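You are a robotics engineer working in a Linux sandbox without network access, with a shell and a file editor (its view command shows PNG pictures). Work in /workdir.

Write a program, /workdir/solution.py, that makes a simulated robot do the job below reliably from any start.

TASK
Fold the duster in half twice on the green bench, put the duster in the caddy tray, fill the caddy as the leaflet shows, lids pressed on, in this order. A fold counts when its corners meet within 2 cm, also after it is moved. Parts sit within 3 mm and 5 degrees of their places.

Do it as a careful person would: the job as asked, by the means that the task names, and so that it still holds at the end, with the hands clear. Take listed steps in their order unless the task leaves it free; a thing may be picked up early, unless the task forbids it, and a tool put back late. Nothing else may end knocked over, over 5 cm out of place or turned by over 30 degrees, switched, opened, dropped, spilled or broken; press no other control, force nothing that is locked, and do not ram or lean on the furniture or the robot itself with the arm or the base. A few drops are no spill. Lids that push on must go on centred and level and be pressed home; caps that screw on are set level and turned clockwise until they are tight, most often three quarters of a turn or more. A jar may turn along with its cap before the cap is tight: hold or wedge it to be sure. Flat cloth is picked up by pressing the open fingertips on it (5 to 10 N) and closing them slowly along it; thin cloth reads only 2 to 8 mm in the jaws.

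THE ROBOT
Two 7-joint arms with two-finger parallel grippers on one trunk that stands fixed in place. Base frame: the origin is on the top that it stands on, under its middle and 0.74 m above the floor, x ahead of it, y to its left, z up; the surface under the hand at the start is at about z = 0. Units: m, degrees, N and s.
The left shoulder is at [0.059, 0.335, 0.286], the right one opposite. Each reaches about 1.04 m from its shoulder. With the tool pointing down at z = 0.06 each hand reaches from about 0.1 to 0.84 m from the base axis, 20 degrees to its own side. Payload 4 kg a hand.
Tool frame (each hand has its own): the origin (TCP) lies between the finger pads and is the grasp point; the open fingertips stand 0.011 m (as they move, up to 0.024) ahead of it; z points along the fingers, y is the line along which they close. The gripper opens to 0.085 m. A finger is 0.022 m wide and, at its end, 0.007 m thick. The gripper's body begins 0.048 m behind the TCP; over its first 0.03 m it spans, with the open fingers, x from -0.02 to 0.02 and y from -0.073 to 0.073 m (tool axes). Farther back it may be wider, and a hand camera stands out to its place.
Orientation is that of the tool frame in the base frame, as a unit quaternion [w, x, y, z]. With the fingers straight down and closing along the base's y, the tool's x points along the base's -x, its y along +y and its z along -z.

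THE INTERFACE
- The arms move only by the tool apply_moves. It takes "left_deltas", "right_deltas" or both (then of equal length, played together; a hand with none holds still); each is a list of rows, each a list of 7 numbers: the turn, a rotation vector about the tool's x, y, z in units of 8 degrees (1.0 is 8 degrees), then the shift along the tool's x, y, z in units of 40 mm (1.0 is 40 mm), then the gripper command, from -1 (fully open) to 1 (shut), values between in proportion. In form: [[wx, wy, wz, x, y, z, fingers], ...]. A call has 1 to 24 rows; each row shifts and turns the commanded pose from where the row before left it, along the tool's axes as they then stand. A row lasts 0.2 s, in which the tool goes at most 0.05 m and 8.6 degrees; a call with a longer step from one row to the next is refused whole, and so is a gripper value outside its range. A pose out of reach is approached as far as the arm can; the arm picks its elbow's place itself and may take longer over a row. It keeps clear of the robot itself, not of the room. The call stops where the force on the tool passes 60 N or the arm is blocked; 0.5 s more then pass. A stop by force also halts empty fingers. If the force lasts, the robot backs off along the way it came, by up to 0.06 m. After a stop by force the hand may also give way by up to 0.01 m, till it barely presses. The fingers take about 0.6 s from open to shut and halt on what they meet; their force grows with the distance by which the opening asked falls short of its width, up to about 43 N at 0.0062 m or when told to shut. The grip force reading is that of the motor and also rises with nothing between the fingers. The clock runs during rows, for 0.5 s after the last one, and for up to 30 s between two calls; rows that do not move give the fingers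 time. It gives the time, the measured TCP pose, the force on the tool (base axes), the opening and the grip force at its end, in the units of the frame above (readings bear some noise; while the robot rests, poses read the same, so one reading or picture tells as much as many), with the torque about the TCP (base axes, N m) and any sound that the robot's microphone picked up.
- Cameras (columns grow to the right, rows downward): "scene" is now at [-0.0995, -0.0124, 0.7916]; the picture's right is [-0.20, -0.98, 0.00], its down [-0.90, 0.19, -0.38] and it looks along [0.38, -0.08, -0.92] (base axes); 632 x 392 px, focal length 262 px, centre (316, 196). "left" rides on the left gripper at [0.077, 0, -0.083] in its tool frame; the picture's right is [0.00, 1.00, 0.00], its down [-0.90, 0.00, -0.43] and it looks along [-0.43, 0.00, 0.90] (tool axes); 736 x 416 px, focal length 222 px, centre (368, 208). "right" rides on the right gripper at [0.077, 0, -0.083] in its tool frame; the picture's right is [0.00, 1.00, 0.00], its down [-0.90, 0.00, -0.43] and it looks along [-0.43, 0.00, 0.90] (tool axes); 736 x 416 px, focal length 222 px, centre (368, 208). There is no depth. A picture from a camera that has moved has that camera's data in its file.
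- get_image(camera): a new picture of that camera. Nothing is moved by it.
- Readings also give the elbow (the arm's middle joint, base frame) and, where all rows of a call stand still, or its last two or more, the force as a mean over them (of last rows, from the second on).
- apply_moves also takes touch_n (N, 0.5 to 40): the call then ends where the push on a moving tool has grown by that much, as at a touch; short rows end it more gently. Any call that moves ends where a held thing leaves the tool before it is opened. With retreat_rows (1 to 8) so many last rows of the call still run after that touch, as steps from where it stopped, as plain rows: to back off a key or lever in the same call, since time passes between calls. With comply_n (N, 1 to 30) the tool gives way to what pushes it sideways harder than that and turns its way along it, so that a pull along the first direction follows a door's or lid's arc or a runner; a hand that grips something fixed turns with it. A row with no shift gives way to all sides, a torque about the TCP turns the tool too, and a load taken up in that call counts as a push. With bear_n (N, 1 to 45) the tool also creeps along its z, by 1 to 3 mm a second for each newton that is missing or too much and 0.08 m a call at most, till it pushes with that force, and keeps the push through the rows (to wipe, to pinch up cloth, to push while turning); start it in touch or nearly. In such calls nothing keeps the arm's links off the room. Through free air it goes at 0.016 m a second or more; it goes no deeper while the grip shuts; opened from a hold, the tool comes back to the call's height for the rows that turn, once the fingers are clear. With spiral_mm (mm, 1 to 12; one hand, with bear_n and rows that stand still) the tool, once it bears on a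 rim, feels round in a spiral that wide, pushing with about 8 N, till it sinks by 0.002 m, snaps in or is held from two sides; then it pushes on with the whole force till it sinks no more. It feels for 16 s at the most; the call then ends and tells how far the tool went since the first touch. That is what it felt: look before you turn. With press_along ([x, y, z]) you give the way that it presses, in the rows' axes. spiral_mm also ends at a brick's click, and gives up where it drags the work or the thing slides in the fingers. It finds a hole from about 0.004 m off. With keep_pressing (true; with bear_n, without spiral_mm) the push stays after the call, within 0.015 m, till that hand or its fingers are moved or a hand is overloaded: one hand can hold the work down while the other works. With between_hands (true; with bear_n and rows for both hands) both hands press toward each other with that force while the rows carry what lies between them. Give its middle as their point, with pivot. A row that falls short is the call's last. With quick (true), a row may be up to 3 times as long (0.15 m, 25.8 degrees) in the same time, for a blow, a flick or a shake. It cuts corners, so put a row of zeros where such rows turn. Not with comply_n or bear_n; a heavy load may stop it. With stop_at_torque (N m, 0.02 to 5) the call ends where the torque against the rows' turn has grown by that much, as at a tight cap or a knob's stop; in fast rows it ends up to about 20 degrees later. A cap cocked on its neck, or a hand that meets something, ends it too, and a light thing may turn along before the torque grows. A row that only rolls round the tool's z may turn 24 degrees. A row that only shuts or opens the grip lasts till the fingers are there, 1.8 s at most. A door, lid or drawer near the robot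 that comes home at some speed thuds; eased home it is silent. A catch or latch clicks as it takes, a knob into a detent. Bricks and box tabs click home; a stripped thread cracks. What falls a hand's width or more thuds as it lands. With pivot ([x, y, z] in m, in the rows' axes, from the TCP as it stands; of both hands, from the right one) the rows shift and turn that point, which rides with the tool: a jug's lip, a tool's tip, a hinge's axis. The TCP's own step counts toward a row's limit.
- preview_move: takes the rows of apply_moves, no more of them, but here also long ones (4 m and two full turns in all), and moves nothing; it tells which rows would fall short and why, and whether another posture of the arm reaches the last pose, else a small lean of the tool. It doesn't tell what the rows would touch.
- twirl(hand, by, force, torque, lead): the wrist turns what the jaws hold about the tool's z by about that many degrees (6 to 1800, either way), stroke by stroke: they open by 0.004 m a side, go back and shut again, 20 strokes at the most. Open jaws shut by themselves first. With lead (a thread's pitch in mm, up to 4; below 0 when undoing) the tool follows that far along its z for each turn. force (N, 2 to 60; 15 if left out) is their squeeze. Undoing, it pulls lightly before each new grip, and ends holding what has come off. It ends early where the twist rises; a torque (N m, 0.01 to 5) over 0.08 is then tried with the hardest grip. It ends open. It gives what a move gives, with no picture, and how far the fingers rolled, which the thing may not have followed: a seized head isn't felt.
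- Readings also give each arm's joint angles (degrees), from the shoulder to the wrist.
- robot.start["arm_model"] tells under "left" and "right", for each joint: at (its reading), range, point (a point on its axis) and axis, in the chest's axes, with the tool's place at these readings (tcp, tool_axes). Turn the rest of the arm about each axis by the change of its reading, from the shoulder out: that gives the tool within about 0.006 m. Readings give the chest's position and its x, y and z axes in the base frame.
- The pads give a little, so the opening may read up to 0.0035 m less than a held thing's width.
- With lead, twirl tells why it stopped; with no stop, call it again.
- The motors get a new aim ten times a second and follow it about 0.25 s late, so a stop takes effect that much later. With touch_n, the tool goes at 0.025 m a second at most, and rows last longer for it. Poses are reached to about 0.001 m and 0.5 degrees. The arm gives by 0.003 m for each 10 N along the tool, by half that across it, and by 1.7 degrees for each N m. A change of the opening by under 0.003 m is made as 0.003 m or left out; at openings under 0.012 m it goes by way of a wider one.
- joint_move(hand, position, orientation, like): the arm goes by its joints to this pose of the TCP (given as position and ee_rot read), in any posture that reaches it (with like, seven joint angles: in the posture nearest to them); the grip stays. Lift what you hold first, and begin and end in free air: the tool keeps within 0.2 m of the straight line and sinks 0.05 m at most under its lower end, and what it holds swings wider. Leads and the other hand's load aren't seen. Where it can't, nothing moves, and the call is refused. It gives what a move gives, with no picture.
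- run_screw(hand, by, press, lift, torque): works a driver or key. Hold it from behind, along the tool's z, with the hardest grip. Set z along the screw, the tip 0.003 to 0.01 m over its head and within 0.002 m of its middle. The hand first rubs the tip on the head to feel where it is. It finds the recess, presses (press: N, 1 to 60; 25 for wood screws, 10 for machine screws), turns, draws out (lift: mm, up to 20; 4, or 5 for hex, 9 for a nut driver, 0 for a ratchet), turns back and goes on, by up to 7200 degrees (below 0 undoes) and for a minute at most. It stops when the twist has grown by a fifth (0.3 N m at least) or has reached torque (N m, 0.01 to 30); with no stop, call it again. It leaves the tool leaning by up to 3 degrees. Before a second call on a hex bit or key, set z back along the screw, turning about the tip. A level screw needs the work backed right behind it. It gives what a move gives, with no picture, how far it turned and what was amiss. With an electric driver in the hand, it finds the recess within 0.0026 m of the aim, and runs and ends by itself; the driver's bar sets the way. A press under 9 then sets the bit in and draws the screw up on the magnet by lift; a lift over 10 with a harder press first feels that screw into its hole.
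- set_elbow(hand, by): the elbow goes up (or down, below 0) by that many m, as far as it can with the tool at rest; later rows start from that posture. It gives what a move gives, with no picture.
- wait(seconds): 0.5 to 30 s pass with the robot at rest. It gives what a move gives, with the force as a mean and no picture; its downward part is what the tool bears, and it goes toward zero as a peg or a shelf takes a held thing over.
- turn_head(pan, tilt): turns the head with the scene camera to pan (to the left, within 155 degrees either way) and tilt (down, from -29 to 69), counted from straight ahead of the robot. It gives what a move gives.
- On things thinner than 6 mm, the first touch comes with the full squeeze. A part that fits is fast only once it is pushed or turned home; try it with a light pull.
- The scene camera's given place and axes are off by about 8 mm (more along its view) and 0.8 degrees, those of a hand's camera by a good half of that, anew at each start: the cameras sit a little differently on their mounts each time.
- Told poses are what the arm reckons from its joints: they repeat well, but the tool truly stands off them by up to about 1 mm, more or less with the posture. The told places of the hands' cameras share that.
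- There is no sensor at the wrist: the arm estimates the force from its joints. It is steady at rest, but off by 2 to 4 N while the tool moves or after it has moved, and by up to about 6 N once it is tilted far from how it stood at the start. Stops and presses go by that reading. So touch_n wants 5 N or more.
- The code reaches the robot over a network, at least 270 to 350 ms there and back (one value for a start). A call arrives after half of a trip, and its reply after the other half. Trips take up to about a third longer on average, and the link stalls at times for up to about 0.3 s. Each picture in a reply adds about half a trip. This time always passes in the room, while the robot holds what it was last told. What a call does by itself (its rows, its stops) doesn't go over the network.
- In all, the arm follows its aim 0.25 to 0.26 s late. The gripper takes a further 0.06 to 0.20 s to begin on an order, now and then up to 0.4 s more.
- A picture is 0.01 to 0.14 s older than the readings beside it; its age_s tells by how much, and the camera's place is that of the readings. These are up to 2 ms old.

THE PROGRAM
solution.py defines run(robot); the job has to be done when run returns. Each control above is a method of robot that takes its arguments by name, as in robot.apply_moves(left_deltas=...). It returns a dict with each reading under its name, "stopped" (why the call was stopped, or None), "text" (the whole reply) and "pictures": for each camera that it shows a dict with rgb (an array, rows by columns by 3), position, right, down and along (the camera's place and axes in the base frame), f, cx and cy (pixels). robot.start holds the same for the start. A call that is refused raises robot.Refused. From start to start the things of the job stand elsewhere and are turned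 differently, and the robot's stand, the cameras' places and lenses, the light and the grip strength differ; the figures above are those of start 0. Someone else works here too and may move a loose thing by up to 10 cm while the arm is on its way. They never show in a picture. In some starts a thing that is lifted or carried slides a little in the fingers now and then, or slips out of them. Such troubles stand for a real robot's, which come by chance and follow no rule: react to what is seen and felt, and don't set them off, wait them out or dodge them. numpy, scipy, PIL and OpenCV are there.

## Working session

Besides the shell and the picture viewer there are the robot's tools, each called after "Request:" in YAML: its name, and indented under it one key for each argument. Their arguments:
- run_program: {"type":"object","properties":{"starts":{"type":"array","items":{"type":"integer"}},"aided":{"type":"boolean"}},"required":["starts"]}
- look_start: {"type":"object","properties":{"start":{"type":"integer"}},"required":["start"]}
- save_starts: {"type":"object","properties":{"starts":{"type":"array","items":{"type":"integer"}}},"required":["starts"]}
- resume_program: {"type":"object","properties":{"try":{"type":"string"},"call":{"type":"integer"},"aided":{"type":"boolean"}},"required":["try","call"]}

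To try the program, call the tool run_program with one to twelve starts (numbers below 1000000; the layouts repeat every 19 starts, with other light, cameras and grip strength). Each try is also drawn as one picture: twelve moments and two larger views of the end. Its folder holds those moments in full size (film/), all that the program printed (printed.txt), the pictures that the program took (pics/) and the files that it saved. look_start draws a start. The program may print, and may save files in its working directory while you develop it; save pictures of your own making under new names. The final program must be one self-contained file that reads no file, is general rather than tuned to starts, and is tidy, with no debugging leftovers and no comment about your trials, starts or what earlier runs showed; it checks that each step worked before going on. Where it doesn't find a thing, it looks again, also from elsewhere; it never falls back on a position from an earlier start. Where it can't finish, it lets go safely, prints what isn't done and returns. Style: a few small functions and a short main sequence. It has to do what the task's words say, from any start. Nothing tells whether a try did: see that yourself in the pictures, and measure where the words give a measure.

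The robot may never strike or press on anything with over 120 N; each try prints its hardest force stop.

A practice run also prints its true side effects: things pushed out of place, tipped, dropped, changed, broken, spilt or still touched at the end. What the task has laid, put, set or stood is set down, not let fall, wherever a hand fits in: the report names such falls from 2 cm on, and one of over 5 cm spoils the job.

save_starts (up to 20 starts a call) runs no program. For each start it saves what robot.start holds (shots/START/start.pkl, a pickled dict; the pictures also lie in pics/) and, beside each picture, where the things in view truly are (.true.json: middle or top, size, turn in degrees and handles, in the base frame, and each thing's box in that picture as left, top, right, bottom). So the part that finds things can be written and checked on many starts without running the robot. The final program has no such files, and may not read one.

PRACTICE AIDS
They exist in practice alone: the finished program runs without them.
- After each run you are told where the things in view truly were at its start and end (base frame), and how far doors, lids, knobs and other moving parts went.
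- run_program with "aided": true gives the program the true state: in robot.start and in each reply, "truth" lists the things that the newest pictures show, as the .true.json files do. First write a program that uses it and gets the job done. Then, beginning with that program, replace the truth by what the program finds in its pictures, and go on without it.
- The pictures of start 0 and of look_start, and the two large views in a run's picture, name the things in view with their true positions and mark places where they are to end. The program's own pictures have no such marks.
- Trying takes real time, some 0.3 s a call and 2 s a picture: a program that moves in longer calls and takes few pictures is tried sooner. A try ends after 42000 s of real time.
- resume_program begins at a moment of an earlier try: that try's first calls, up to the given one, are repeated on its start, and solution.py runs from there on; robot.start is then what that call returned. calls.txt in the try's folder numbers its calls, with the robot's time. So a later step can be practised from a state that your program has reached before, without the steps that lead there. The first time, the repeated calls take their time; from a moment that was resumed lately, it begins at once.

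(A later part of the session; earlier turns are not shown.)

View /workdir/v/a.png

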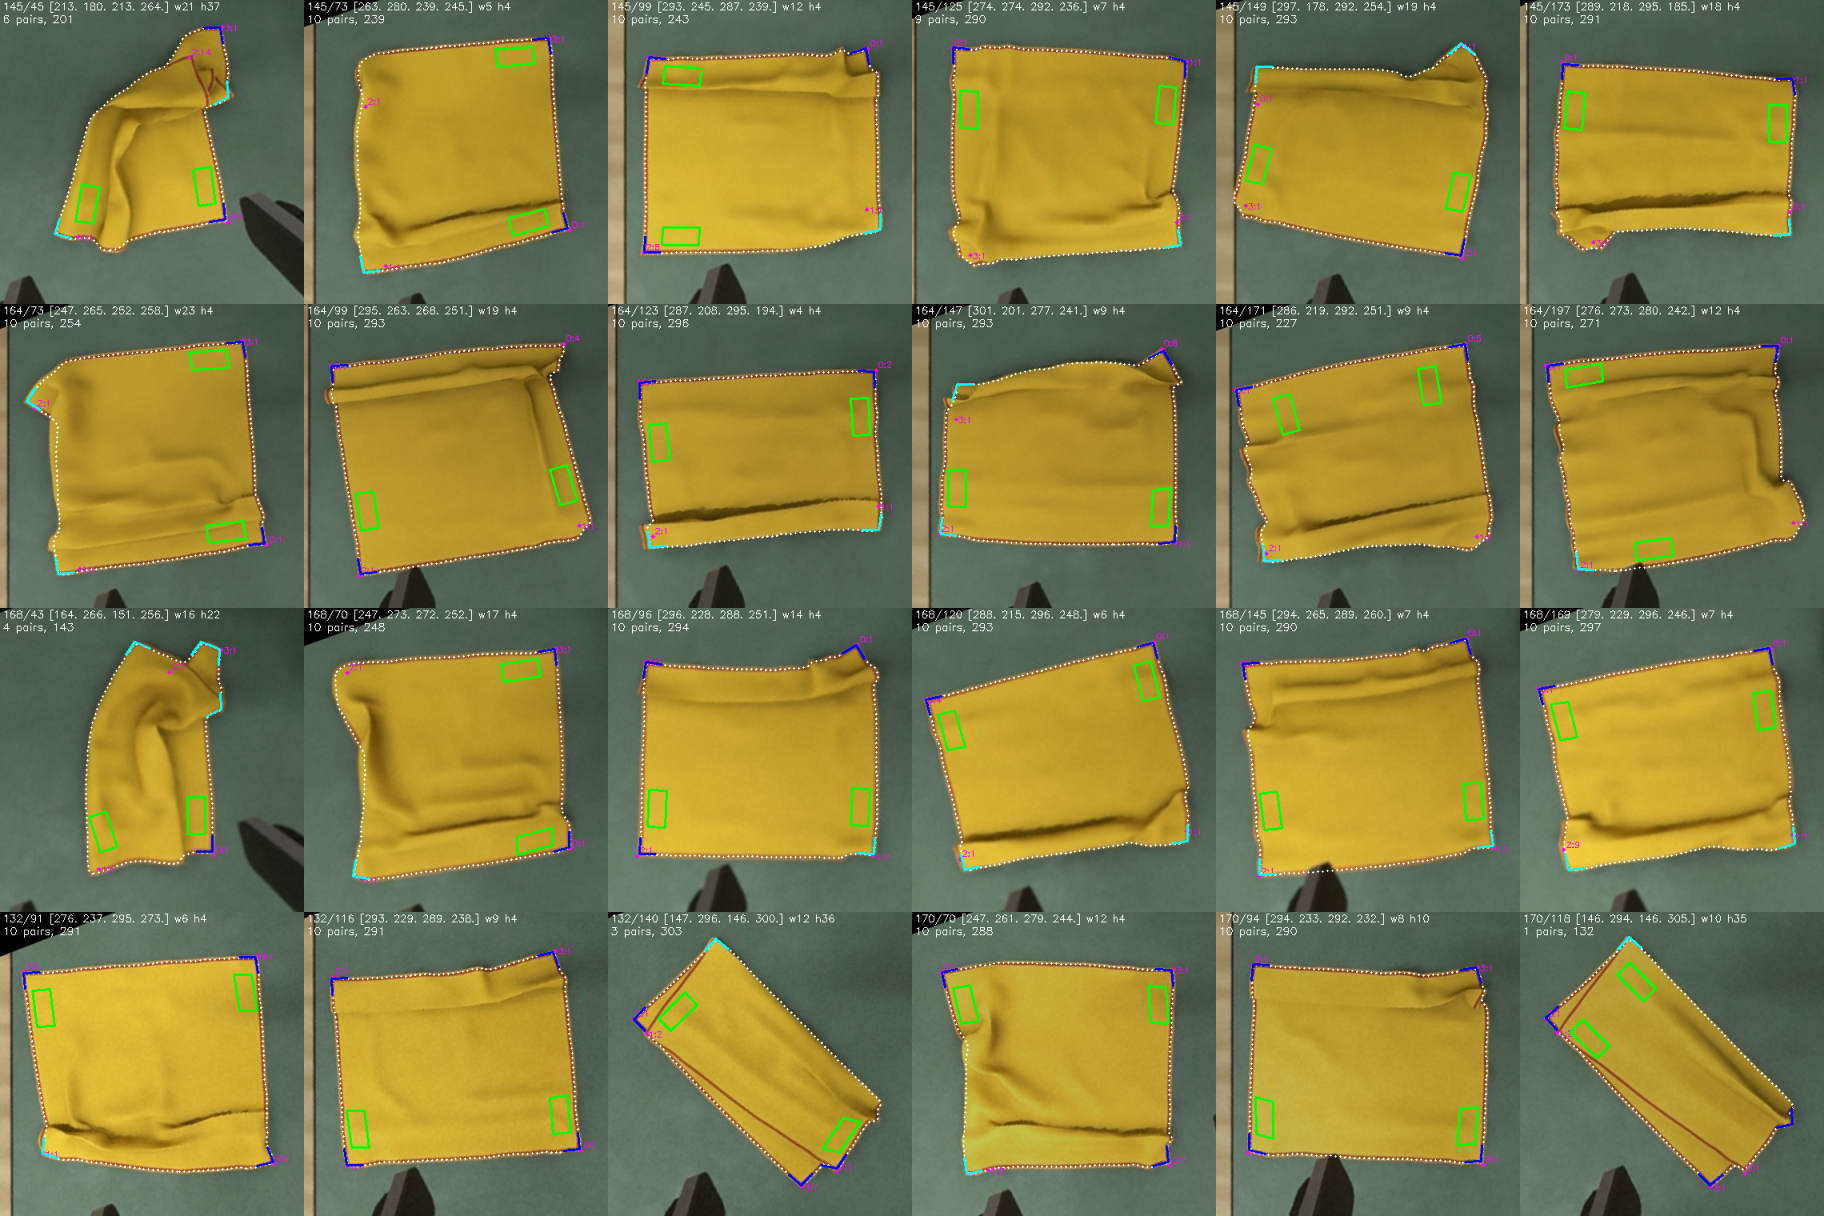

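```bash
cd /workdir && sed -n '/VIEW 116 /,/VIEW 140 /p' runs/033_start132/log.txt | cut -c9-200; sed -n '/VIEW 94 /,/VIEW 118 /p' runs/033_start170/log.txt | cut -c9-200; sed -n '/VIEW 98 /,/VIEW 163 /p;/VIEW 281 /,$p' runs/033_start183/log.txt | cut -c9-200;  sed -n '/VIEW 69 /,/VIEW 126 /p' runs/033_start80/log.txt | cut -c9-200
```

```text
VIEW 116 t 252 L None [428,455] [293,229,289,238] bl [3,3,0,8] w 9 hem 4 open 0.8 0h3 3h4 2h3 1h1
  leans [-3, 3]
  agree 0.99
  shut 126 [(0.0029, 3), (0.0032, 3)]
    pinched 127 [0.0029, 0.0032] [[-98,-288,1],[-132,6,1],[69,31,1],[116,-254,1]]
    hung 130 [0.0029, 0.0029] [[-190,-211,76],[3,0,31],[22,16,32],[-189,-191,26]]
    laid 132 [0.0029, 0.0029] [[-265,-146,1],[-92,92,2],[-73,108,1],[-284,-103,1]]
VIEW 140 t 304 L None [384,438] [147,297,147,299] bl [10,6,3,2] w 12 hem 36 open 0.53 0h3 2-144 2h2 3h2
VIEW 94 t 213 L None [420,461] [294,233,292,233] bl [4,4,0,9] w 8 hem 9 open 0.8 0h4 3h2 2h1 1h3
  leans [-3, 3]
  agree 0.97
  shut 104 [(0.0023, 3), (0.0023, 3)]
    pinched 105 [0.0023, 0.0023] [[-128,-276,1],[-129,20,1],[72,23,1],[80,-261,1]]
    hung 108 [0.002, 0.002] [[-191,-210,73],[-4,-5,36],[18,15,28],[-189,-194,26]]
    laid 110 [0.002, 0.002] [[-269,-143,1],[-91,92,2],[-74,106,1],[-285,-100,1]]
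VIEW 118 t 272 L None [384,437] [146,293,146,306] bl [12,3,3,2] w 11 hem 35 open 0.53 0h85 2-145 2h2 3h2
VIEW 98 t 215 L None [421,447] [290,230,294,237] bl [4,1,12,5] w 17 hem 6 open 0.81 off [1,2,31,7] z[1,1,1,1] hhhh
  leans [-3, 3]
  agree 0.98
  shut 108 [(0.0023, 3), (0.0023, 3)]
    pinched 109 [0.0023, 0.0023] [[138,-244,1],[-67,-291,1],[-133,-3,1],[103,21,1]]
    hung 112 [0.0023, 0.0023] [[-189,-195,30],[-187,-188,35],[17,15,33],[13,13,30]]
    laid 114 [0.0023, 0.0023] [[-280,-107,1],[-283,-97,1],[-75,111,1],[-74,102,1]]
VIEW 122 t 264 L 2 [383,441] [147,295,148,298] bl [1,6,2,1] w 1 hem 6 open 0.51 GAP [9,9] z[1,1,1,1]
  leans [3, 6]
  agree 0.98
  shut 134 [(0.0049, 6)]
  shut 140 [(0.0023, 3)]
ACT regripl
  shut 148 [(0.0075, 3)]
    pinched 149 [0.0075, 0.0041] [[-107,-68,1],[-98,-54,2],[67,108,1],[76,105,1]]
    hung 152 [0.0041, 0.0041] [[-10,26,32],[-14,29,61],[12,41,44],[9,24,29]]
    laid 154 [0.0041, 0.0041] [[-130,35,1],[-104,42,4],[-110,47,3],[-132,31,1]]
VIEW 163 t 357 L None [348,328] [148,164,149,154] bl [5,16,5,4] w 1 hem 21 open 0.27 GAP 29 [[-19,-12,1],[6,-5,4],[0,0,3],[-21,-16,1]]
VIEW 281 t 632 L None [432,448] [293,259,278,241] bl [5,6,4,1] w 10 hem 5 open 0.84 off [3,4,8,2] z[1,3,1,1] hhhh
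  leans [-3, 3]
  agree 0.97
  shut 291 [(0.0023, 3), (0.0032, 3)]
    pinched 292 [0.0023, 0.0032] [[107,43,1],[145,-243,1],[-77,-285,1],[-126,7,1]]
    hung 295 [0.0023, 0.0029] [[18,11,29],[-187,-193,30],[-202,-182,36],[10,9,34]]
    laid 297 [0.0023, 0.0029] [[-73,109,1],[-283,-99,1],[-283,-98,2],[-75,109,2]]
VIEW 305 t 685 L 2 [379,443] [296,146,284,150] bl [8,8,1,1] w 5 hem 6 open 0.5 GAP [1,3] z[1,1,2,2]
  leans [4, 7]
  agree 0.99
  shut 317 [(0.0035, 7)]
  shut 323 [(0.0023, 3)]
ACT regripl
  shut 331 [(0.0104, 4)]
    pinched 332 [0.0104, 0.0035] [[81,107,1],[-110,-77,1],[-106,-69,1],[65,102,1]]
    hung 335 [0.0099, 0.0035] [[23,-47,1],[10,-47,1],[-4,13,32],[-3,25,46]]
    laid 337 [0.0029, 0.0035] [[-175,-55,1],[-179,-44,1],[-115,40,1],[-82,41,2]]
VIEW 346 t 782 L None [336,314] [206,146,138,216] bl [60,2,6,1] w 29 hem 38 open 0.32 3-182 3-108 2h2 1-2
VIEW 69 t 155 L None [456,461] [288,231,295,255] bl [1,8,3,2] w 10 hem 4 open 0.84 off [5,19,2,1] z[1,1,1,2] hhhh
  leans [-3, 3]
  agree 0.99
  shut 79 [(0.0024, 3), (0.0024, 3)]
    pinched 80 [0.0024, 0.0024] [[-89,-281,1],[-105,2,1],[129,34,1],[151,-262,2]]
    hung 83 [0.0024, 0.0024] [[-198,-192,32],[5,20,36],[9,19,29],[-190,-192,24]]
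    laid 85 [0.0024, 0.0024] [[-286,-102,3],[-78,104,3],[-77,106,1],[-285,-101,1]]
VIEW 93 t 202 L 2 [384,438] [148,294,145,294] bl [1,4,1,3] w 1 hem 7 open 0.51 GAP [4,2] z[3,3,1,1]
  leans [4, 8]
  agree 0.99
  shut 105 [(0.0032, 8)]
  shut 111 [(0.0056, 4)]
    pinched 112 [0.0056, 0.0032] [[-109,-77,2],[80,105,3],[81,109,1],[-109,-75,1]]
    hung 115 [0.0056, 0.0032] [[-4,25,34],[14,16,30],[12,17,25],[-3,22,26]]
    laid 117 [0.0056, 0.0032] [[-132,28,6],[-123,23,1],[-135,22,2],[-137,25,4]]
VIEW 126 t 278 L 4 [342,317] [151,154,147,153] bl [10,6,3,4] w 1 hem 8 open 0.27 GAP 14 [[3,6,6],[12,1,1],[0,0,2],[-2,3,4]]
```

```bash
cd /workdir && ls && wc -l src/*.py && cat src/80_cloth_see.py
```

```text
__pycache__
calls.pkl
dev
pics
runs
shots
solution.py
src
start0
v
  119 src/10_geom.py
  117 src/20_arm.py
  247 src/30_rig.py
  122 src/40_see.py
  141 src/45_shape.py
   82 src/50_caddy.py
  156 src/55_parts.py
  134 src/60_plan.py
  151 src/70_fill.py
  183 src/80_cloth_see.py
  403 src/85_cloth.py
   68 src/90_main.py
 1923 total


# ---------------------------------------------------------------- seeing the duster

SIDE = 0.292
CELL = 0.001


@dataclass
class Corner:
    """A corner of the duster's outline, with the directions of the two sides that leave it."""
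    point: np.ndarray
    sides: np.ndarray
    hemmed: bool = False

    def sides_by(self, direction):
        """Its sides, first the one that runs more nearly in this direction."""
        return self.sides[np.argsort(-self.sides @ direction)]


class TopView:
    """The duster seen from straight above. What is not at the given height shifts between pictures and drops out."""

    def __init__(self, pictures, middle, reach=0.3, height=0.002):
        steps = np.arange(-reach, reach, CELL)
        self.origin = level(middle, height) - [reach, reach, 0]
        grid = level(middle, height) + np.stack(np.meshgrid(steps, steps, [0], indexing="ij"), -1)[:, :, 0]
        pixels = [p.project(grid) for p in pictures]
        seen = np.array([grown(p.free, -2)[p.cells(px)] for p, px in zip(pictures, pixels)])
        rgb = np.array([sample(cv2.GaussianBlur(p.rgb, (0, 0), 0.5), px) for p, px in zip(pictures, pixels)])
        warmth = np.where(seen, (np.maximum(rgb[..., 0], 1.22 * rgb[..., 1]) + 0.04) / (rgb[..., 2] + 0.04), 9).min(axis=0)
        beside = ndimage.minimum_filter(cv2.blur(warmth, (5, 5)), 13)
        warm = (warmth > np.minimum(1.15 + 0.72 * beside, 2.45)) & grown(grown(warmth > 2.45, -2), 7) & seen.any(axis=0)
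        red = rgb @ np.float32([1.67, -2.4, 1.15]) / (rgb[..., 0] + 0.15)    # nothing for any mix of yellow and green
        found = blobs(grown(grown(warm, -1), 1), 600)
        if not found:
            raise Trouble("the duster is not in view")
        self.mask = ndimage.binary_fill_holes(grown(grown(found[0], 4), -4))
        self.whole = np.pad(seen.any(axis=0)[3:-3, 3:-3], 3)[grown(self.mask, 3)].all()
        self.seen = seen.any(axis=0)
        self.flat_hem = np.where(seen, red, 1).min(axis=0)
        self.any_hem = np.where(seen, red, 0).max(axis=0)
        self.light = np.where(seen, rgb[..., 1] / np.median(rgb[:, self.mask, 1], axis=1)[:, None, None], 9).min(axis=0)
        self.middle = self.points(np.argwhere(self.mask)).mean(axis=0)
        self.area = self.mask.sum() * CELL ** 2
        self.heaped = self.area < 0.35 * SIDE ** 2
        ring = max(cv2.findContours(self.mask.astype(np.uint8), cv2.RETR_EXTERNAL, cv2.CHAIN_APPROX_NONE)[0], key=len)
        ring = ndimage.gaussian_filter1d(self.points(ring[:, 0, ::-1]), 1.5, axis=0, mode="wrap")
        run = np.r_[0, np.cumsum(norm(np.diff(ring, axis=0)))]
        self.outline = np.transpose([np.interp(np.arange(0, run[-1], CELL), run, column) for column in ring.T])

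    def points(self, cells):
        return self.origin + np.c_[cells * CELL, np.zeros(len(cells))]

    def at(self, image, points):
        return sample(image, (points - self.origin)[..., 1::-1] / CELL)

    def corner(self, i, near, far):
        """Where the outline's stretches from near to far cells before and after its point i meet."""
        ends = self.outline[(i + np.array([[near, far], [-near, -far]])) % len(self.outline)]
        sides = unit(ends[:, 1] - ends[:, 0])
        along = np.linalg.lstsq(sides.T * [1, -1], ends[1, 0] - ends[0, 0], rcond=None)[0]
        return Corner(ends[0, 0] + along[0] * sides[0], sides)

    def corner_towards(self, direction):
        return self.corner(np.argmax(self.outline @ direction), 14, 45)

    @cached_property
    def corners(self):
        """The outline's right-angled corners. A hemmed one is a true corner of the cloth that lies flat on the bench."""
        steps = unit(self.outline - np.roll(self.outline, 12, axis=0))
        bend = np.cross(steps, np.roll(steps, -12, axis=0))[:, 2]
        corners = []
        for i in np.flatnonzero((bend > 0.75) & (bend == ndimage.maximum_filter1d(bend, 25, mode="wrap"))):
            corner = self.corner(i, 5, 19)
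            along, depth = np.meshgrid(np.arange(0.005, 0.02, 0.002), np.arange(0.001, 0.006, 0.001))
            hem = [self.at(self.flat_hem, corner.point + along[..., None] * a + depth[..., None] * b).max(axis=0).mean()
                   for a, b in (corner.sides, corner.sides[::-1])]
            if abs(angle_between(*corner.sides) - 95) < 18 and norm(corner.point - self.outline[i]) < 0.006:
                corners.append(replace(corner, hemmed=min(hem) > max(0.22, 0.65 * max(hem))))
        return corners

    @cached_property
    def quad(self):
        """Where four straight sides fitted to the outline meet: near right, near left, far left and far right."""
        centre, _, angle = cv2.minAreaRect(np.float32(self.outline[:, :2] / CELL))
        local = ((self.outline - level(centre) * CELL) @ turn(Z, (angle + 45) % 90 - 45))[:, :2]
        local /= local.max(axis=0)
        lines = []
        for k, sign in ((1, -1), (0, -1), (1, 1), (0, 1)):
            side = self.outline[(sign * local[:, k] > np.abs(local[:, 1 - k])) & (np.abs(local[:, 1 - k]) < 0.85)]
            dx, dy, x, y = cv2.fitLine(np.float32(side[:, :2] / CELL), cv2.DIST_HUBER, 0, 0.01, 0.01).ravel()
            lines.append(np.cross((x, y, 1), (dx, dy, 0)))
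        meetings = np.cross(lines, np.roll(lines, -1, axis=0))
        return meetings / meetings[:, 2:] * [CELL, CELL, 0]

    @property
    def size(self):
        """The lengths of the near, left, far and right side."""
        return norm(np.roll(self.quad, -1, axis=0) - self.quad)

    @property
    def blunt(self):
        """How much each corner falls short of the straight sides."""
        return norm(self.outline[:, None, :2] - self.quad[:, :2]).min(axis=0)

    @property
    def waviness(self):
        """How far the outline strays from the straight sides, away from the corners."""
        ends = np.roll(self.quad, -1, axis=0)
        off = np.abs(np.cross(unit(ends - self.quad), self.outline[:, None] - ends)[..., 2]).min(axis=1)
        return off[norm(self.outline[:, None] - self.quad).min(axis=1) > 0.03].max(initial=0)

    def hem_depth(self):
        """How far inside the outline a hem lies at most."""
        depth = ndimage.distance_transform_edt(self.mask)[self.any_hem > 0.25]
        return np.sort(np.r_[np.zeros(20), depth])[-20] * CELL

    @cached_property
    def rim(self):
        """For each millimetre of the outline its outward normal, and whether it shows a hem."""
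        normals = np.cross(unit(np.roll(self.outline, -4, axis=0) - np.roll(self.outline, 4, axis=0)), Z)
        hem = np.max([self.at(self.any_hem, self.outline - inset * normals) for inset in np.arange(-0.002, 0.008, 0.001)], axis=0)
        return normals, hem > 0.2

    def folds(self):
        """The normals of those parts of the outline that show no hem."""
        return self.rim[0][~self.rim[1]]

    def hem_ends(self):
        """Where straight stretches of hem begin along the outline, as if the cloth had corners there."""
        normals, hemmed = self.rim
        for sign in (1, -1):
            ahead = (np.arange(len(hemmed))[:, None] + sign * np.arange(40)) % len(hemmed)
            outward = unit(normals[ahead].sum(axis=1))
            straight = (hemmed[ahead] & (angle_between(normals[ahead], outward[:, None]) < 35)).mean(axis=1) > 0.85
            for i in np.flatnonzero(straight & ~np.roll(straight, sign)):
                for j in ahead[i, [16, 36]]:
                    yield Corner(self.outline[j], np.array([sign * np.cross(Z, outward[j]), -outward[j]]))

    def one_hem(self, a, b):
        """Whether the outline runs as one hem, fairly straight, between these two of its points."""
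        i, j = sorted(np.argmin(norm(self.outline - point)) for point in (a, b))
        between = min(self.rim[1][i:j], np.r_[self.rim[1][j:], self.rim[1][:i]], key=len)
        return between.mean() > 0.8 and norm(a - b) > 0.85 * CELL * len(between)

    def plain(self, corner, along, inward):
        """Whether the cloth shows no other edge or fold where a pinch beside a corner would take it."""
        depths = np.arange(0.014, 0.07, 0.002)[:, None]
        patch = corner.point + depths * inward + np.arange(0.014, 0.03, 0.002)[:, None, None] * along
        beyond = corner.point + depths * inward - (0.005 + 0.25 * depths) * along
        shading = self.at(self.light, patch).mean(axis=0)
        return (self.at(self.mask, patch).min() > 0.5 and self.at(self.any_hem, patch).max() < 0.25
                and np.abs(shading[3:] - shading[:-3]).max() < 0.07 and not (corner.hemmed and self.at(self.mask, beyond).any()))

    def flat_from(self, edge, sides):
        """Whether a whole edge lies flat, and the sides that leave it in these directions do so to beyond their middles."""
        along, inward, steps = unit(edge[1] - edge[0]), unit(sides.sum(axis=0)), np.linspace(0, 1, 60)[:, None]

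        def border(image, inset):
            a, b = edge + inset * (inward + [along, -along])
            return self.at(image, np.concatenate([a + 0.165 * steps * sides[0], b + 0.165 * steps * sides[1], a + steps * (b - a)]))

        hem = np.max([border(self.any_hem, inset) for inset in np.arange(-0.003, 0.009, 0.001)], axis=0)
        return (abs(norm(edge[1] - edge[0]) - SIDE) < 0.012 and np.abs(angle_between(sides, along) - 90).max() < 7
                and border(self.mask, 0.008).min() > 0.5 > border(self.mask, -0.008).max() and np.mean(hem > 0.2) > 0.92)

    def middle_line(self):
        """The ends of the line for the first fold, if one half of the duster lies flat; else None."""
        halves = [(self.quad[edge], unit(self.quad[other] - self.quad[edge])) for edge, other in (([2, 3], [1, 0]), ([1, 0], [2, 3]))]
        for edge, sides in sorted(halves, key=lambda half: np.abs(half[1] @ unit(half[0][1] - half[0][0])).max()):
            if self.flat_from(edge, sides):
                return edge + SIDE / 2 * sides
        return None

    @cached_property
    def layers(self):
        """2 or 4 if the duster lies neatly folded once or twice; else None."""
        if self.waviness < 0.012 and self.hem_depth() < 0.016:
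            for layers, sizes in ((2, (1, 1, 2, 2)), (4, (1, 1, 1, 1))):
                if np.abs(np.sort(self.size) - np.multiply(sizes, SIDE / 2) - 0.003).max() < 0.014:
                    return layers
        return None
```

```bash
cd /workdir && cat src/85_cloth.py
```

```text
# ---------------------------------------------------------------- handling the duster

TRAY = np.array([0, 0.079, 0.018])    # the middle of the tray's floor on the caddy


def beside(rig, x, y):
    """A place on the bench: x ahead of the robot, y to the left of the caddy's middle."""
    return np.array([x, rig.room.board[1, 3] + y, 0])


def over_tray(rig, points):
    return (np.abs(apply(inv(rig.room.caddy), points) - TRAY)[..., :2] < 0.108).all()


def stand_back(rig, y):
    rig.travel("right", pose(apply(rig.room.board, (-0.04, y, 0.2)), downward(-120)))


def stand_aside(rig):
    rig.travel("left", pose(beside(rig, 0.42, 0.5) + 0.25 * Z, downward(250, 25)))


def overview(rig, middle):
    """Look at the whole duster from two places above it."""
    stand_back(rig, min(0.05, middle[1] - rig.room.board[1, 3] - 0.33))
    rig.jaws({"left": FULL_OPEN})
    for _ in range(3):
        spots = [level(middle, 0.25) + (-0.025, y, 0) for y in (-0.06, 0.06)]
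        pictures = []
        for spot in sorted(spots, key=lambda spot: norm(spot - rig.tool("left")[:3, 3])):
            rig.travel("left", pose(spot.clip((0.3, -1, 0), (0.48, 1, 1)), downward(200, -15)))
            pictures.append(look(rig, "left"))
        view = TopView(pictures, middle)
        if over_tray(rig, view.middle):
            view = TopView(pictures, middle, height=0.022)
        if view.whole:
            return view
        middle = view.middle
    raise Trouble("the duster is partly hidden")


def holding(rig, holds, square=False):
    """Poses for a series of holds. The hands keep their slants, so they do not twist the cloth that they grip."""
    stances, shortfall = rig.stances(holds, square)
    if shortfall > 0.015:
        raise NoRoom("the hands have no room there")
    return stances


def upright(rig, tips, yaws, square=False):
    """The poses that put the fingertips of the left hand, or of both, on these points from above."""
    return holding(rig, [{hand: (tip, yaw, 0, 0) for hand, tip, yaw in zip(HANDS, tips, yaws)}], square)[0]


def abreast(middle, height, line, close, tilt=0):
    """A hold for both hands at the ends of a line from the right one to the left one. Close together, both cameras stand outside.

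    A tilt moves the wrists to the right of that line."""
    left, right = level(middle, height) + np.outer([0.5, -0.5], line)
    if close:
        return {"left": (left, bearing(line) + 180, 6, -tilt), "right": (right, bearing(line), 6, tilt)}
    return {"left": (left, bearing(line) + 180, 3, -tilt), "right": (right, bearing(line) + 180, -3, -tilt)}


def tips_of(rig, hands=HANDS):
    return np.array([apply(rig.tool(h), Z * fingertip(0)) for h in hands])


def carry(rig, stances, speed=0.1):
    """Move through these poses, and make sure that the cloth is still held."""
    rig.glide({h: [s[h] for s in stances] for h in stances[0]}, speed)
    if min(rig.width(h) for h in stances[0]) < 0.0008:
        raise Trouble("the duster is not in the fingers")


def come_down(rig, view, grips, onward, opening):
    """Bring the fingertips down on the cloth, unless it has moved since it was seen."""
    low = {h: shifted(f, Z * (0.005 + 0.011 * abs(f[2, 0]))) for h, f in grips.items()}
    rig.jaws(dict.fromkeys(grips, min(opening, 0.025)))
    apart = {h: 0.03 * unit(level(f[:3, 3] - np.mean(list(grips.values()), axis=0)[:3, 3])) for h, f in grips.items()}
    rig.line_up({h: [shifted(low[h], 0.05 * Z + apart[h]), low[h], *(s[h] for s in onward)] for h in grips})
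    hand = min(grips)
    close = TopView([look(rig, hand)], apply(grips[hand], Z * fingertip(0)), 0.04)
    agreement = np.mean((view.at(view.mask, close.points(np.argwhere(close.seen))) > 0.5) == close.mask[close.seen])
    log('  agree', round(agreement, 2))
    if agreement < 0.75:
        raise Trouble("the duster has moved")
    rig.jaws(dict.fromkeys(grips, opening))
    rig.glide({h: [low[h] @ pose(Z * (fingertip(0) - fingertip(opening)))] for h in grips}, 0.08)


def rub(rig, hands, opening, force, goals=None):
    """Press the fingertips on the cloth and close or open them slowly along it; the hands may meanwhile move to given poses."""
    start, count = rig.command(hands[0]), round(abs(rig.opening[hands[0]] - opening) / 0.0045)
    rig.opening.update(dict.fromkeys(hands, opening))
    rows = {h: np.c_[np.zeros((count + 4, 6)), np.pad(np.linspace(start, rig.command(h), count), (3, 1), "edge")] for h in hands}
    for hand in goals or ():
        move = inv(rig.tool(hand)) @ goals[hand]
        rows[hand][4:-1, :6] = np.r_[Rotation.from_matrix(move[:3, :3]).as_rotvec(degrees=True) / 8, move[:3, 3] / 0.04] / (count - 1)
    with suppress(Slipped):    # layers that shift between the fingers
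        rig.play(rows, bear_n=force)


def shut_on(rig, hands, force, goals=None):
    rub(rig, hands, 0, force, goals)
    rig.play(dict.fromkeys(hands, [[0] * 6 + [1]]))
    log('  shut', rig.robot.n, [(rig.width(h), round(angle_between(rig.tool(h)[:3, 2], -Z))) for h in hands])
    if min(rig.width(h) for h in hands) < 0.0008:
        raise Trouble("the fingers closed on nothing")


def on_top(rig, hands, force):
    """The reading at which hands that now touch nothing will press with this force."""
    return force + max(0, *(-rig.force(h) @ rig.tool(h)[:3, 2] for h in hands))


def pinch(rig, view, grips, onward):
    """Bring the open fingertips down to the cloth and take hold of it."""
    come_down(rig, view, grips, onward, 0.045)
    shut_on(rig, list(grips), 8)
    cnote(rig, 'pinched', grips)


def release(rig, stances, opening=0.016):
    """Open the fingers a little and move them off the cloth through these poses."""
    rig.jaws(dict.fromkeys(stances[0], opening), 3)
    try:
        rig.glide({h: [s[h] for s in stances] for h in stances[0]}, 0.05)
    except Slipped:    # cloth that still leant on a finger
        rig.glide({h: [s[h] for s in stances[-2:]] for h in stances[0]}, 0.05)


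def stepped(stance, *steps):
    return [{hand: shifted(frame, step) for hand, frame in stance.items()} for step in steps]


def drag_along(rig, view, spot, goal):
    """Press the shut fingertips on the cloth and draw it along the bench."""
    yaw = (bearing(spot - view.middle) - 35) % 180 + 125
    start, end = (upright(rig, [level(p, 0.001)], [yaw]) for p in (spot, goal))
    come_down(rig, view, start, [end], 0)
    rig.play({"left": [[0] * 6 + [1]] * 6}, bear_n=8)
    rig.glide({"left": [end["left"]]}, 0.09, bear_n=8)
    cnote(rig, 'slid', ['left'])
    rig.glide({"left": [shifted(rig.tool("left"), 0.07 * Z)]}, 0.08)
    return level(goal) + 0.13 * unit(level(view.middle - goal))


def draw_out(rig, view):
    """Draw the duster along by a corner, which pulls out what lies loose. A heap is drawn away from the robot."""
    moves = []
    for goal in (beside(rig, *place) for place in ((0.65, 0.35), (0.65, 0.56), (0.28, 0.56), (0.26, 0.35), (0.28, 0.23), (0.42, 0.23))):
        furthest = view.corner_towards(unit(level(goal - view.middle)))
        for corner, worth in [(c, 1 + 0.6 * c.hemmed) for c in view.corners] + [(furthest, 0.3)]:
            way = level(goal - corner.point)
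            outward = np.interp(angle_between(way, corner.point - view.middle), [50 + 30 * view.heaped, 90], [1, 0])
            gain = 50 + np.maximum(-view.folds() @ unit(way), 0).sum() + 300 * view.heaped * unit(way)[0]
            moves.append((worth * outward * gain * min(norm(way), 0.24), corner, goal))
    for _, corner, goal in sorted(moves, key=lambda move: -move[0])[:12]:
        spot = corner.point + 0.014 * unit(corner.sides.sum(axis=0))
        if ground(rig, spot[None])[0] == 0:
            with suppress(NoRoom):
                log('  drag', mm(corner.point[:2] - beside(rig, 0, 0)[:2]), mm(goal[:2] - beside(rig, 0, 0)[:2]))
                return drag_along(rig, view, spot, goal)
    raise NoRoom("the duster is out of reach")


def hang(rig, view):
    """Lift the duster where the fingers have most room, till it falls open, and trail it onto the bench."""
    spots = view.points(np.argwhere(grown(view.mask, -12))[::50])
    spot = spots[np.argmax(rig.gaps(spots[:, None] * [1, 1, 0] + 0.05 * Z, 0).clip(max=0.045) - 0.02 * norm(beside(rig, 0.3, 0.4) - spots))]
    spot = level(spot, ground(rig, spot[None])[0] + 0.04)
    trail = [(beside(rig, x, 0.42) + z * Z, 270, 0, 0) for x, z in ((0.28, 0.38), (0.29, 0.33), (0.54, 0.04), (0.57, 0.012))]
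    above, *moves = (holding(rig, [{"left": hold}])[0] for hold in [(spot, 200, 0, 0), (level(spot, 0.15), 200, 0, 0), *trail])
    rig.jaws({"left": 0.035})
    rig.travel("left", above["left"], *(move["left"] for move in moves))
    rig.glide({"left": [shifted(above["left"], -0.055 * Z)]}, 0.015, touch_n=6)
    shut_on(rig, ["left"], 7)
    log('ACT H' + mm([rig.width('left') * 10]))
    carry(rig, moves[:2], 0.15)
    carry(rig, moves[2:], 0.12)
    release(rig, stepped(moves[-1], 0.06 * Z), 0.025)
    return beside(rig, 0.44, 0.42)


def edge_pairs(view, fussy):
    """Pairs of corners or of other points on one edge, for the left and the right hand. The best come first."""
    ends, pairs = [c for c in view.corners if c.hemmed], []
    if not (fussy and view.heaped):
        ends += view.hem_ends()
    for left, right in itertools.permutations(ends, 2):
        line, whole = left.point - right.point, left.hemmed and right.hemmed
        (a, a_in), (b, b_in) = left.sides_by(-line), right.sides_by(line)
        if (0.115 + 0.015 * fussy < norm(line) < 0.31 and -10 < bearing(line) < 150 and max(angle_between([a, -b], -line)) < 40
                and a_in @ b_in > 0 and (whole or view.one_hem(left.point, right.point))):
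            if (plain := view.plain(left, a, a_in) and view.plain(right, b, b_in)) or not fussy:
                pairs.append((abs(bearing(line) - 90) / 100 - 0.2 * a_in[0] - 2 * plain - whole - 6 * norm(line), left, right))
    return [pair[1:] for pair in sorted(pairs, key=lambda pair: pair[0])[:10]]


def stretch(rig, held, widest):
    """Part the hands until the cloth between them is taut; gives a span that is just short of that."""
    if not rig.glide({h: [frame] for h, frame in held(widest).items()}, 0.02, touch_n=7):
        return widest
    span = norm(np.subtract(*tips_of(rig))) - 0.008
    carry(rig, [held(span)])
    return span


def smooth_out(rig, way):
    """Open the pinches on the bench, so that the fingertips wipe them flat."""
    rub(rig, HANDS, 0.045, on_top(rig, HANDS, 4), {h: shifted(rig.tool(h), 0.022 * way) for h in HANDS})
    with suppress(Slipped):
        rig.glide({h: [shifted(rig.tool(h), 0.02 * Z)] for h in HANDS}, 0.05)
    rig.glide({h: [raised(rig.tool(h), 0.085)] for h in HANDS}, 0.08)


def spread(rig, view, left, right):
    """Hang the duster up by two points near one edge, and lay it out flat. At the end the hands go back, so that the edge falls forward."""
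    line = left.point - right.point
    sides = np.array([left.sides_by(-line), right.sides_by(line)])
    tips = np.array([level(left.point), level(right.point)]) + 0.02 * sides[:, 0] + 0.045 * sides[:, 1]
    whole, close, first = left.hemmed and right.hemmed, norm(tips[0] - tips[1]) < 0.125, norm(tips[0] - tips[1])
    first, widest = np.clip(first, 0.15 * whole, 0.244), 0.244
    yaws = np.array([bearing(line) + (bearing(side) - bearing(line) + 90) % 180 + 90 for side in sides[:, 0]]) - [0, 180 * close]
    way = heading(5) * np.sign(np.cross(line, sides[:, 1].sum(axis=0))[2])
    start = np.minimum(beside(rig, 0.44, 0.455), (1, 0.305, 0)) - 0.195 * way

    def held(span, *path):
        return holding(rig, [abreast(start + gone * way, height, span * heading(95), close) for gone, height in path], square=len(path) > 1)

    def top(span):
        return held(span, (0, 0.282))[0]

    def down(span):
        return [*(held(span, point)[0] for point in ((0.005, 0.242), (0.04, 0.217), (0.08, 0.187))),
                *held(span, (0.235, 0.055), (0.275, 0.042), (0.272, 0.03), (0.247, 0.006), (0.269, 0.006))]

    midway = holding(rig, [abreast((tips.mean(axis=0) + start) / 2, 0.19, first * unit(unit(line) + Y), close)])[0]
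    up = [upright(rig, tips + 0.04 * Z, yaws), midway, top(first)]
    onward = [*up, top(widest), *down(widest)]
    pinch(rig, view, upright(rig, tips, yaws, square=True), onward)
    log('ACT', ('S' if whole else f's{first * 100:.0f}') + f"{'+' if way[0] > 0 else '-'}" + mm([rig.width(h) * 10 for h in HANDS]))
    carry(rig, up, 0.12)
    span = stretch(rig, top, widest) if first < widest - 0.01 else widest
    cnote(rig, f'up {first:.3f} {span:.3f} {way[0]:.0f}', HANDS)
    carry(rig, down(span)[:-1])
    smooth_out(rig, way)
    return start + 0.2 * way


def halving(rig, tips, end, angle):
    """Poses that grip the cloth at both ends of a line across its middle, lift it, lay it down on its side, and leave it.

    It lands at a slant and is dragged to its end, so that its layers stay taut."""
    middle, line, back = tips.mean(axis=0), tips[0] - tips[1], heading(angle + 90)
    start, close, turned = end + 0.19 * back, norm(line) < 0.135, norm(line) * heading(angle)
    trail = (0.19, 0.165, 17), (0.18, 0.142, 17), (0.125, 0.12, 17), (0.095, 0.096, 25), (0.04, 0.04, 35), (0, 0.013, 35)
    path = [(middle, 0, line, 0), (middle, 0.05, line, 0), ((middle + start) / 2, 0.17, line, 8),
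            (start, 0.17, norm(line) * unit(line + turned), 17), *((end + left * back, height, turned, tilt) for left, height, tilt in trail)]
    grips, *moves = holding(rig, [abreast(*place, close, tilt) for *place, tilt in path], square=True)
    log('  leans', [round(np.degrees(np.arcsin(f[:3, 2] @ unit(line)))) for f in grips.values()])
    return grips, moves[:4], moves[4:], stepped(moves[-1], -0.022 * back, 0.02 * Z - 0.022 * back, 0.06 * Z)


def lay(rig, up, down, off):
    carry(rig, up)
    cnote(rig, 'hung', HANDS)
    carry(rig, down, 0.08)
    cnote(rig, 'laid', HANDS)
    release(rig, off)


def fold_once(rig, view, ends):
    """Fold the duster in half: pick it up by both ends of its middle line, and lay it down on its side."""
    end = np.minimum(beside(rig, 0.425, 0.4), (1, 0.243, 0))
    grips, up, down, off = halving(rig, ends + np.outer([-0.02, 0.02], unit(ends[0] - ends[1])), end, 45)
    pinch(rig, view, grips, up + down + off)
    lay(rig, up, down, off)
    return end + 0.06 * heading(120)


def take_both_layers(rig, grips):
    """Pinch the doubled duster at its crease, and lift that to raise both layers into a ridge for the other hand."""
    for hand, opening, least, forces in (("right", 0.045, 0.0022, (7, 10, 10)), ("left", 0.04, 0.0031, (5, 8, 10))):
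        for force in forces:
            rig.jaws({hand: opening})
            if hand == "left":
                for mover, height in (("right", 0.03), ("right", 0.003), ("left", 0.005)):
                    rig.glide({mover: [shifted(grips[mover], height * Z)]}, 0.05)
            shut_on(rig, [hand], force := on_top(rig, [hand], force))
            if rig.width(hand) >= least:
                break
            log('ACT regrip' + hand[0])
            rub(rig, [hand], opening, force)
            rig.glide({hand: [shifted(grips[hand], (0.04 if hand == "left" else 0.006) * Z)]}, 0.05)
        else:
            raise Trouble("the fingers hold only one layer of the duster")
    cnote(rig, 'pinched', HANDS)


def fold_again(rig, view):
    """Fold the doubled duster across."""
    ends = (view.quad + np.roll(view.quad, -1, axis=0))[np.argsort(view.size)[2:]] / 2
    ends, end = ends[np.argsort(ends @ view.folds().sum(axis=0))], beside(rig, (rig.room.board[0, 3] + 0.39) / 2, 0.31)
    grips, up, down, off = halving(rig, ends + np.outer([-0.025, 0.012], unit(ends[0] - ends[1])), end, 88)
    come_down(rig, view, grips, up + down + off, 0.045)
    rig.glide({"left": [shifted(rig.tool("left"), 0.04 * Z)]}, 0.08)
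    take_both_layers(rig, grips)
    lay(rig, up, down, off)
    return end + 0.06 * heading(170)


def stow(rig, view):
    """Draw the folded duster into the tray by the corner at which all its layers are joined."""
    corner = view.quad[np.argmax(view.quad @ view.folds().sum(axis=0))]
    way = unit(level(corner - view.middle))

    def held(point, height, angle, tilt):
        return {"right": (level(point, height), angle + 270, 0, -tilt)}

    path = (-0.1, 0.175, 0.09, -70, 20), (-0.08, 0.072, 0.09, -62, 25), (0.002, 0.031, 0.06, -34, 28), (0.05, 0.022, 0.031, -38, 25)
    grip, shut, *moves = holding(rig, [held(corner - 0.009 * way, 0, bearing(way), 5), held(corner - 0.027 * way, 0.005, bearing(way), 15),
                                       held(corner, 0.03, bearing(way), 15),
                                       *(held(apply(rig.room.caddy, (x, y, 0)), *rest) for x, y, *rest in path)], square=True)
    off = stepped(moves[-1], 0.008 * heading(-45), 0.012 * heading(-45) + 0.02 * Z, 0.06 * Z)
    stand_aside(rig)
    come_down(rig, view, grip, moves + off, 0.042)
    shut_on(rig, ["right"], 5, shut)
    carry(rig, moves[:3], 0.08)
    carry(rig, moves[3:], 0.07)
    cnote(rig, 'laid', ["right"], 'right')
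    release(rig, off)
    return apply(rig.room.caddy, TRAY)


def put_down(rig):
    """Lower whatever the fingers still hold, and let go of it."""
    with suppress(Trouble):
        if hands := [h for h in HANDS if rig.opening[h] == 0 and rig.width(h) > 0.0008]:
            if (drop := tips_of(rig, hands)[:, 2].min() - 0.012) > 0.003:
                rig.glide({h: [shifted(rig.tool(h), -drop * Z)] for h in hands}, 0.025, touch_n=6)
    for hand in HANDS:
        let_go(rig, hand)


def loosen(rig, view, stuck):
    """Get the duster to lie more open than it does. Where the last step was of no use, try other means."""
    if ground(rig, view.middle[None])[0] == 0 and stuck < 2:
        for pair in edge_pairs(view, fussy=not stuck):
            try:
                return spread(rig, view, *pair)
            except NoRoom as why:
                log('ACT n' + str(why)[4:5])
        with suppress(NoRoom):
            return draw_out(rig, view)
    with suppress(NoRoom):
        return hang(rig, view)
    return draw_out(rig, view)


def advance(rig, view, stuck, fussy):
    """Take the next step with the duster, going by how it lies. Gives where it should be afterwards."""
    if ground(rig, view.middle[None])[0] == 0:
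        with suppress(NoRoom):
            if view.layers == 4:
                return stow(rig, view)
            if view.layers == 2:
                return fold_again(rig, view)
            if (ends := view.middle_line()) is not None and sum(corner.hemmed for corner in view.corners) >= 4 * fussy:
                return fold_once(rig, view, ends)
    return loosen(rig, view, stuck)


def spot_duster(rig):
    """Roughly where the duster is, by the head's camera."""
    for pan in (None, 25, -25, 60, -60):
        if pan:
            rig.state = rig.robot.turn_head(pan=pan, tilt=66)
        with suppress(Trouble):
            return TopView([look(rig, "scene")], beside(rig, 0.42, 0.1), 0.65).middle
    raise Trouble("the duster is not in view")


def do_duster(rig, middle):
    """Spread the duster, fold it twice and put it in the tray; what is seen to have gone wrong is done again."""
    area = stuck = 0
    for attempt in range(30):
        try:
            middle, view = None, overview(rig, spot_duster(rig) if middle is None else middle)
            vnote(rig, view)
            if view.layers == 4 and over_tray(rig, view.quad):
                return
            middle = view.middle
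            stuck = (stuck + 1) % 3 if area - 0.01 < view.area < min(area + 0.005, 0.65 * SIDE ** 2) else 0
            area, middle = view.area, advance(rig, view, stuck, fussy=attempt % 10 < 7)
        except Trouble as trouble:
            log('TROUBLE', trouble)
            print(f"duster: {trouble}; trying again")
            put_down(rig)
    raise Trouble("the duster is not folded and in the tray")
```

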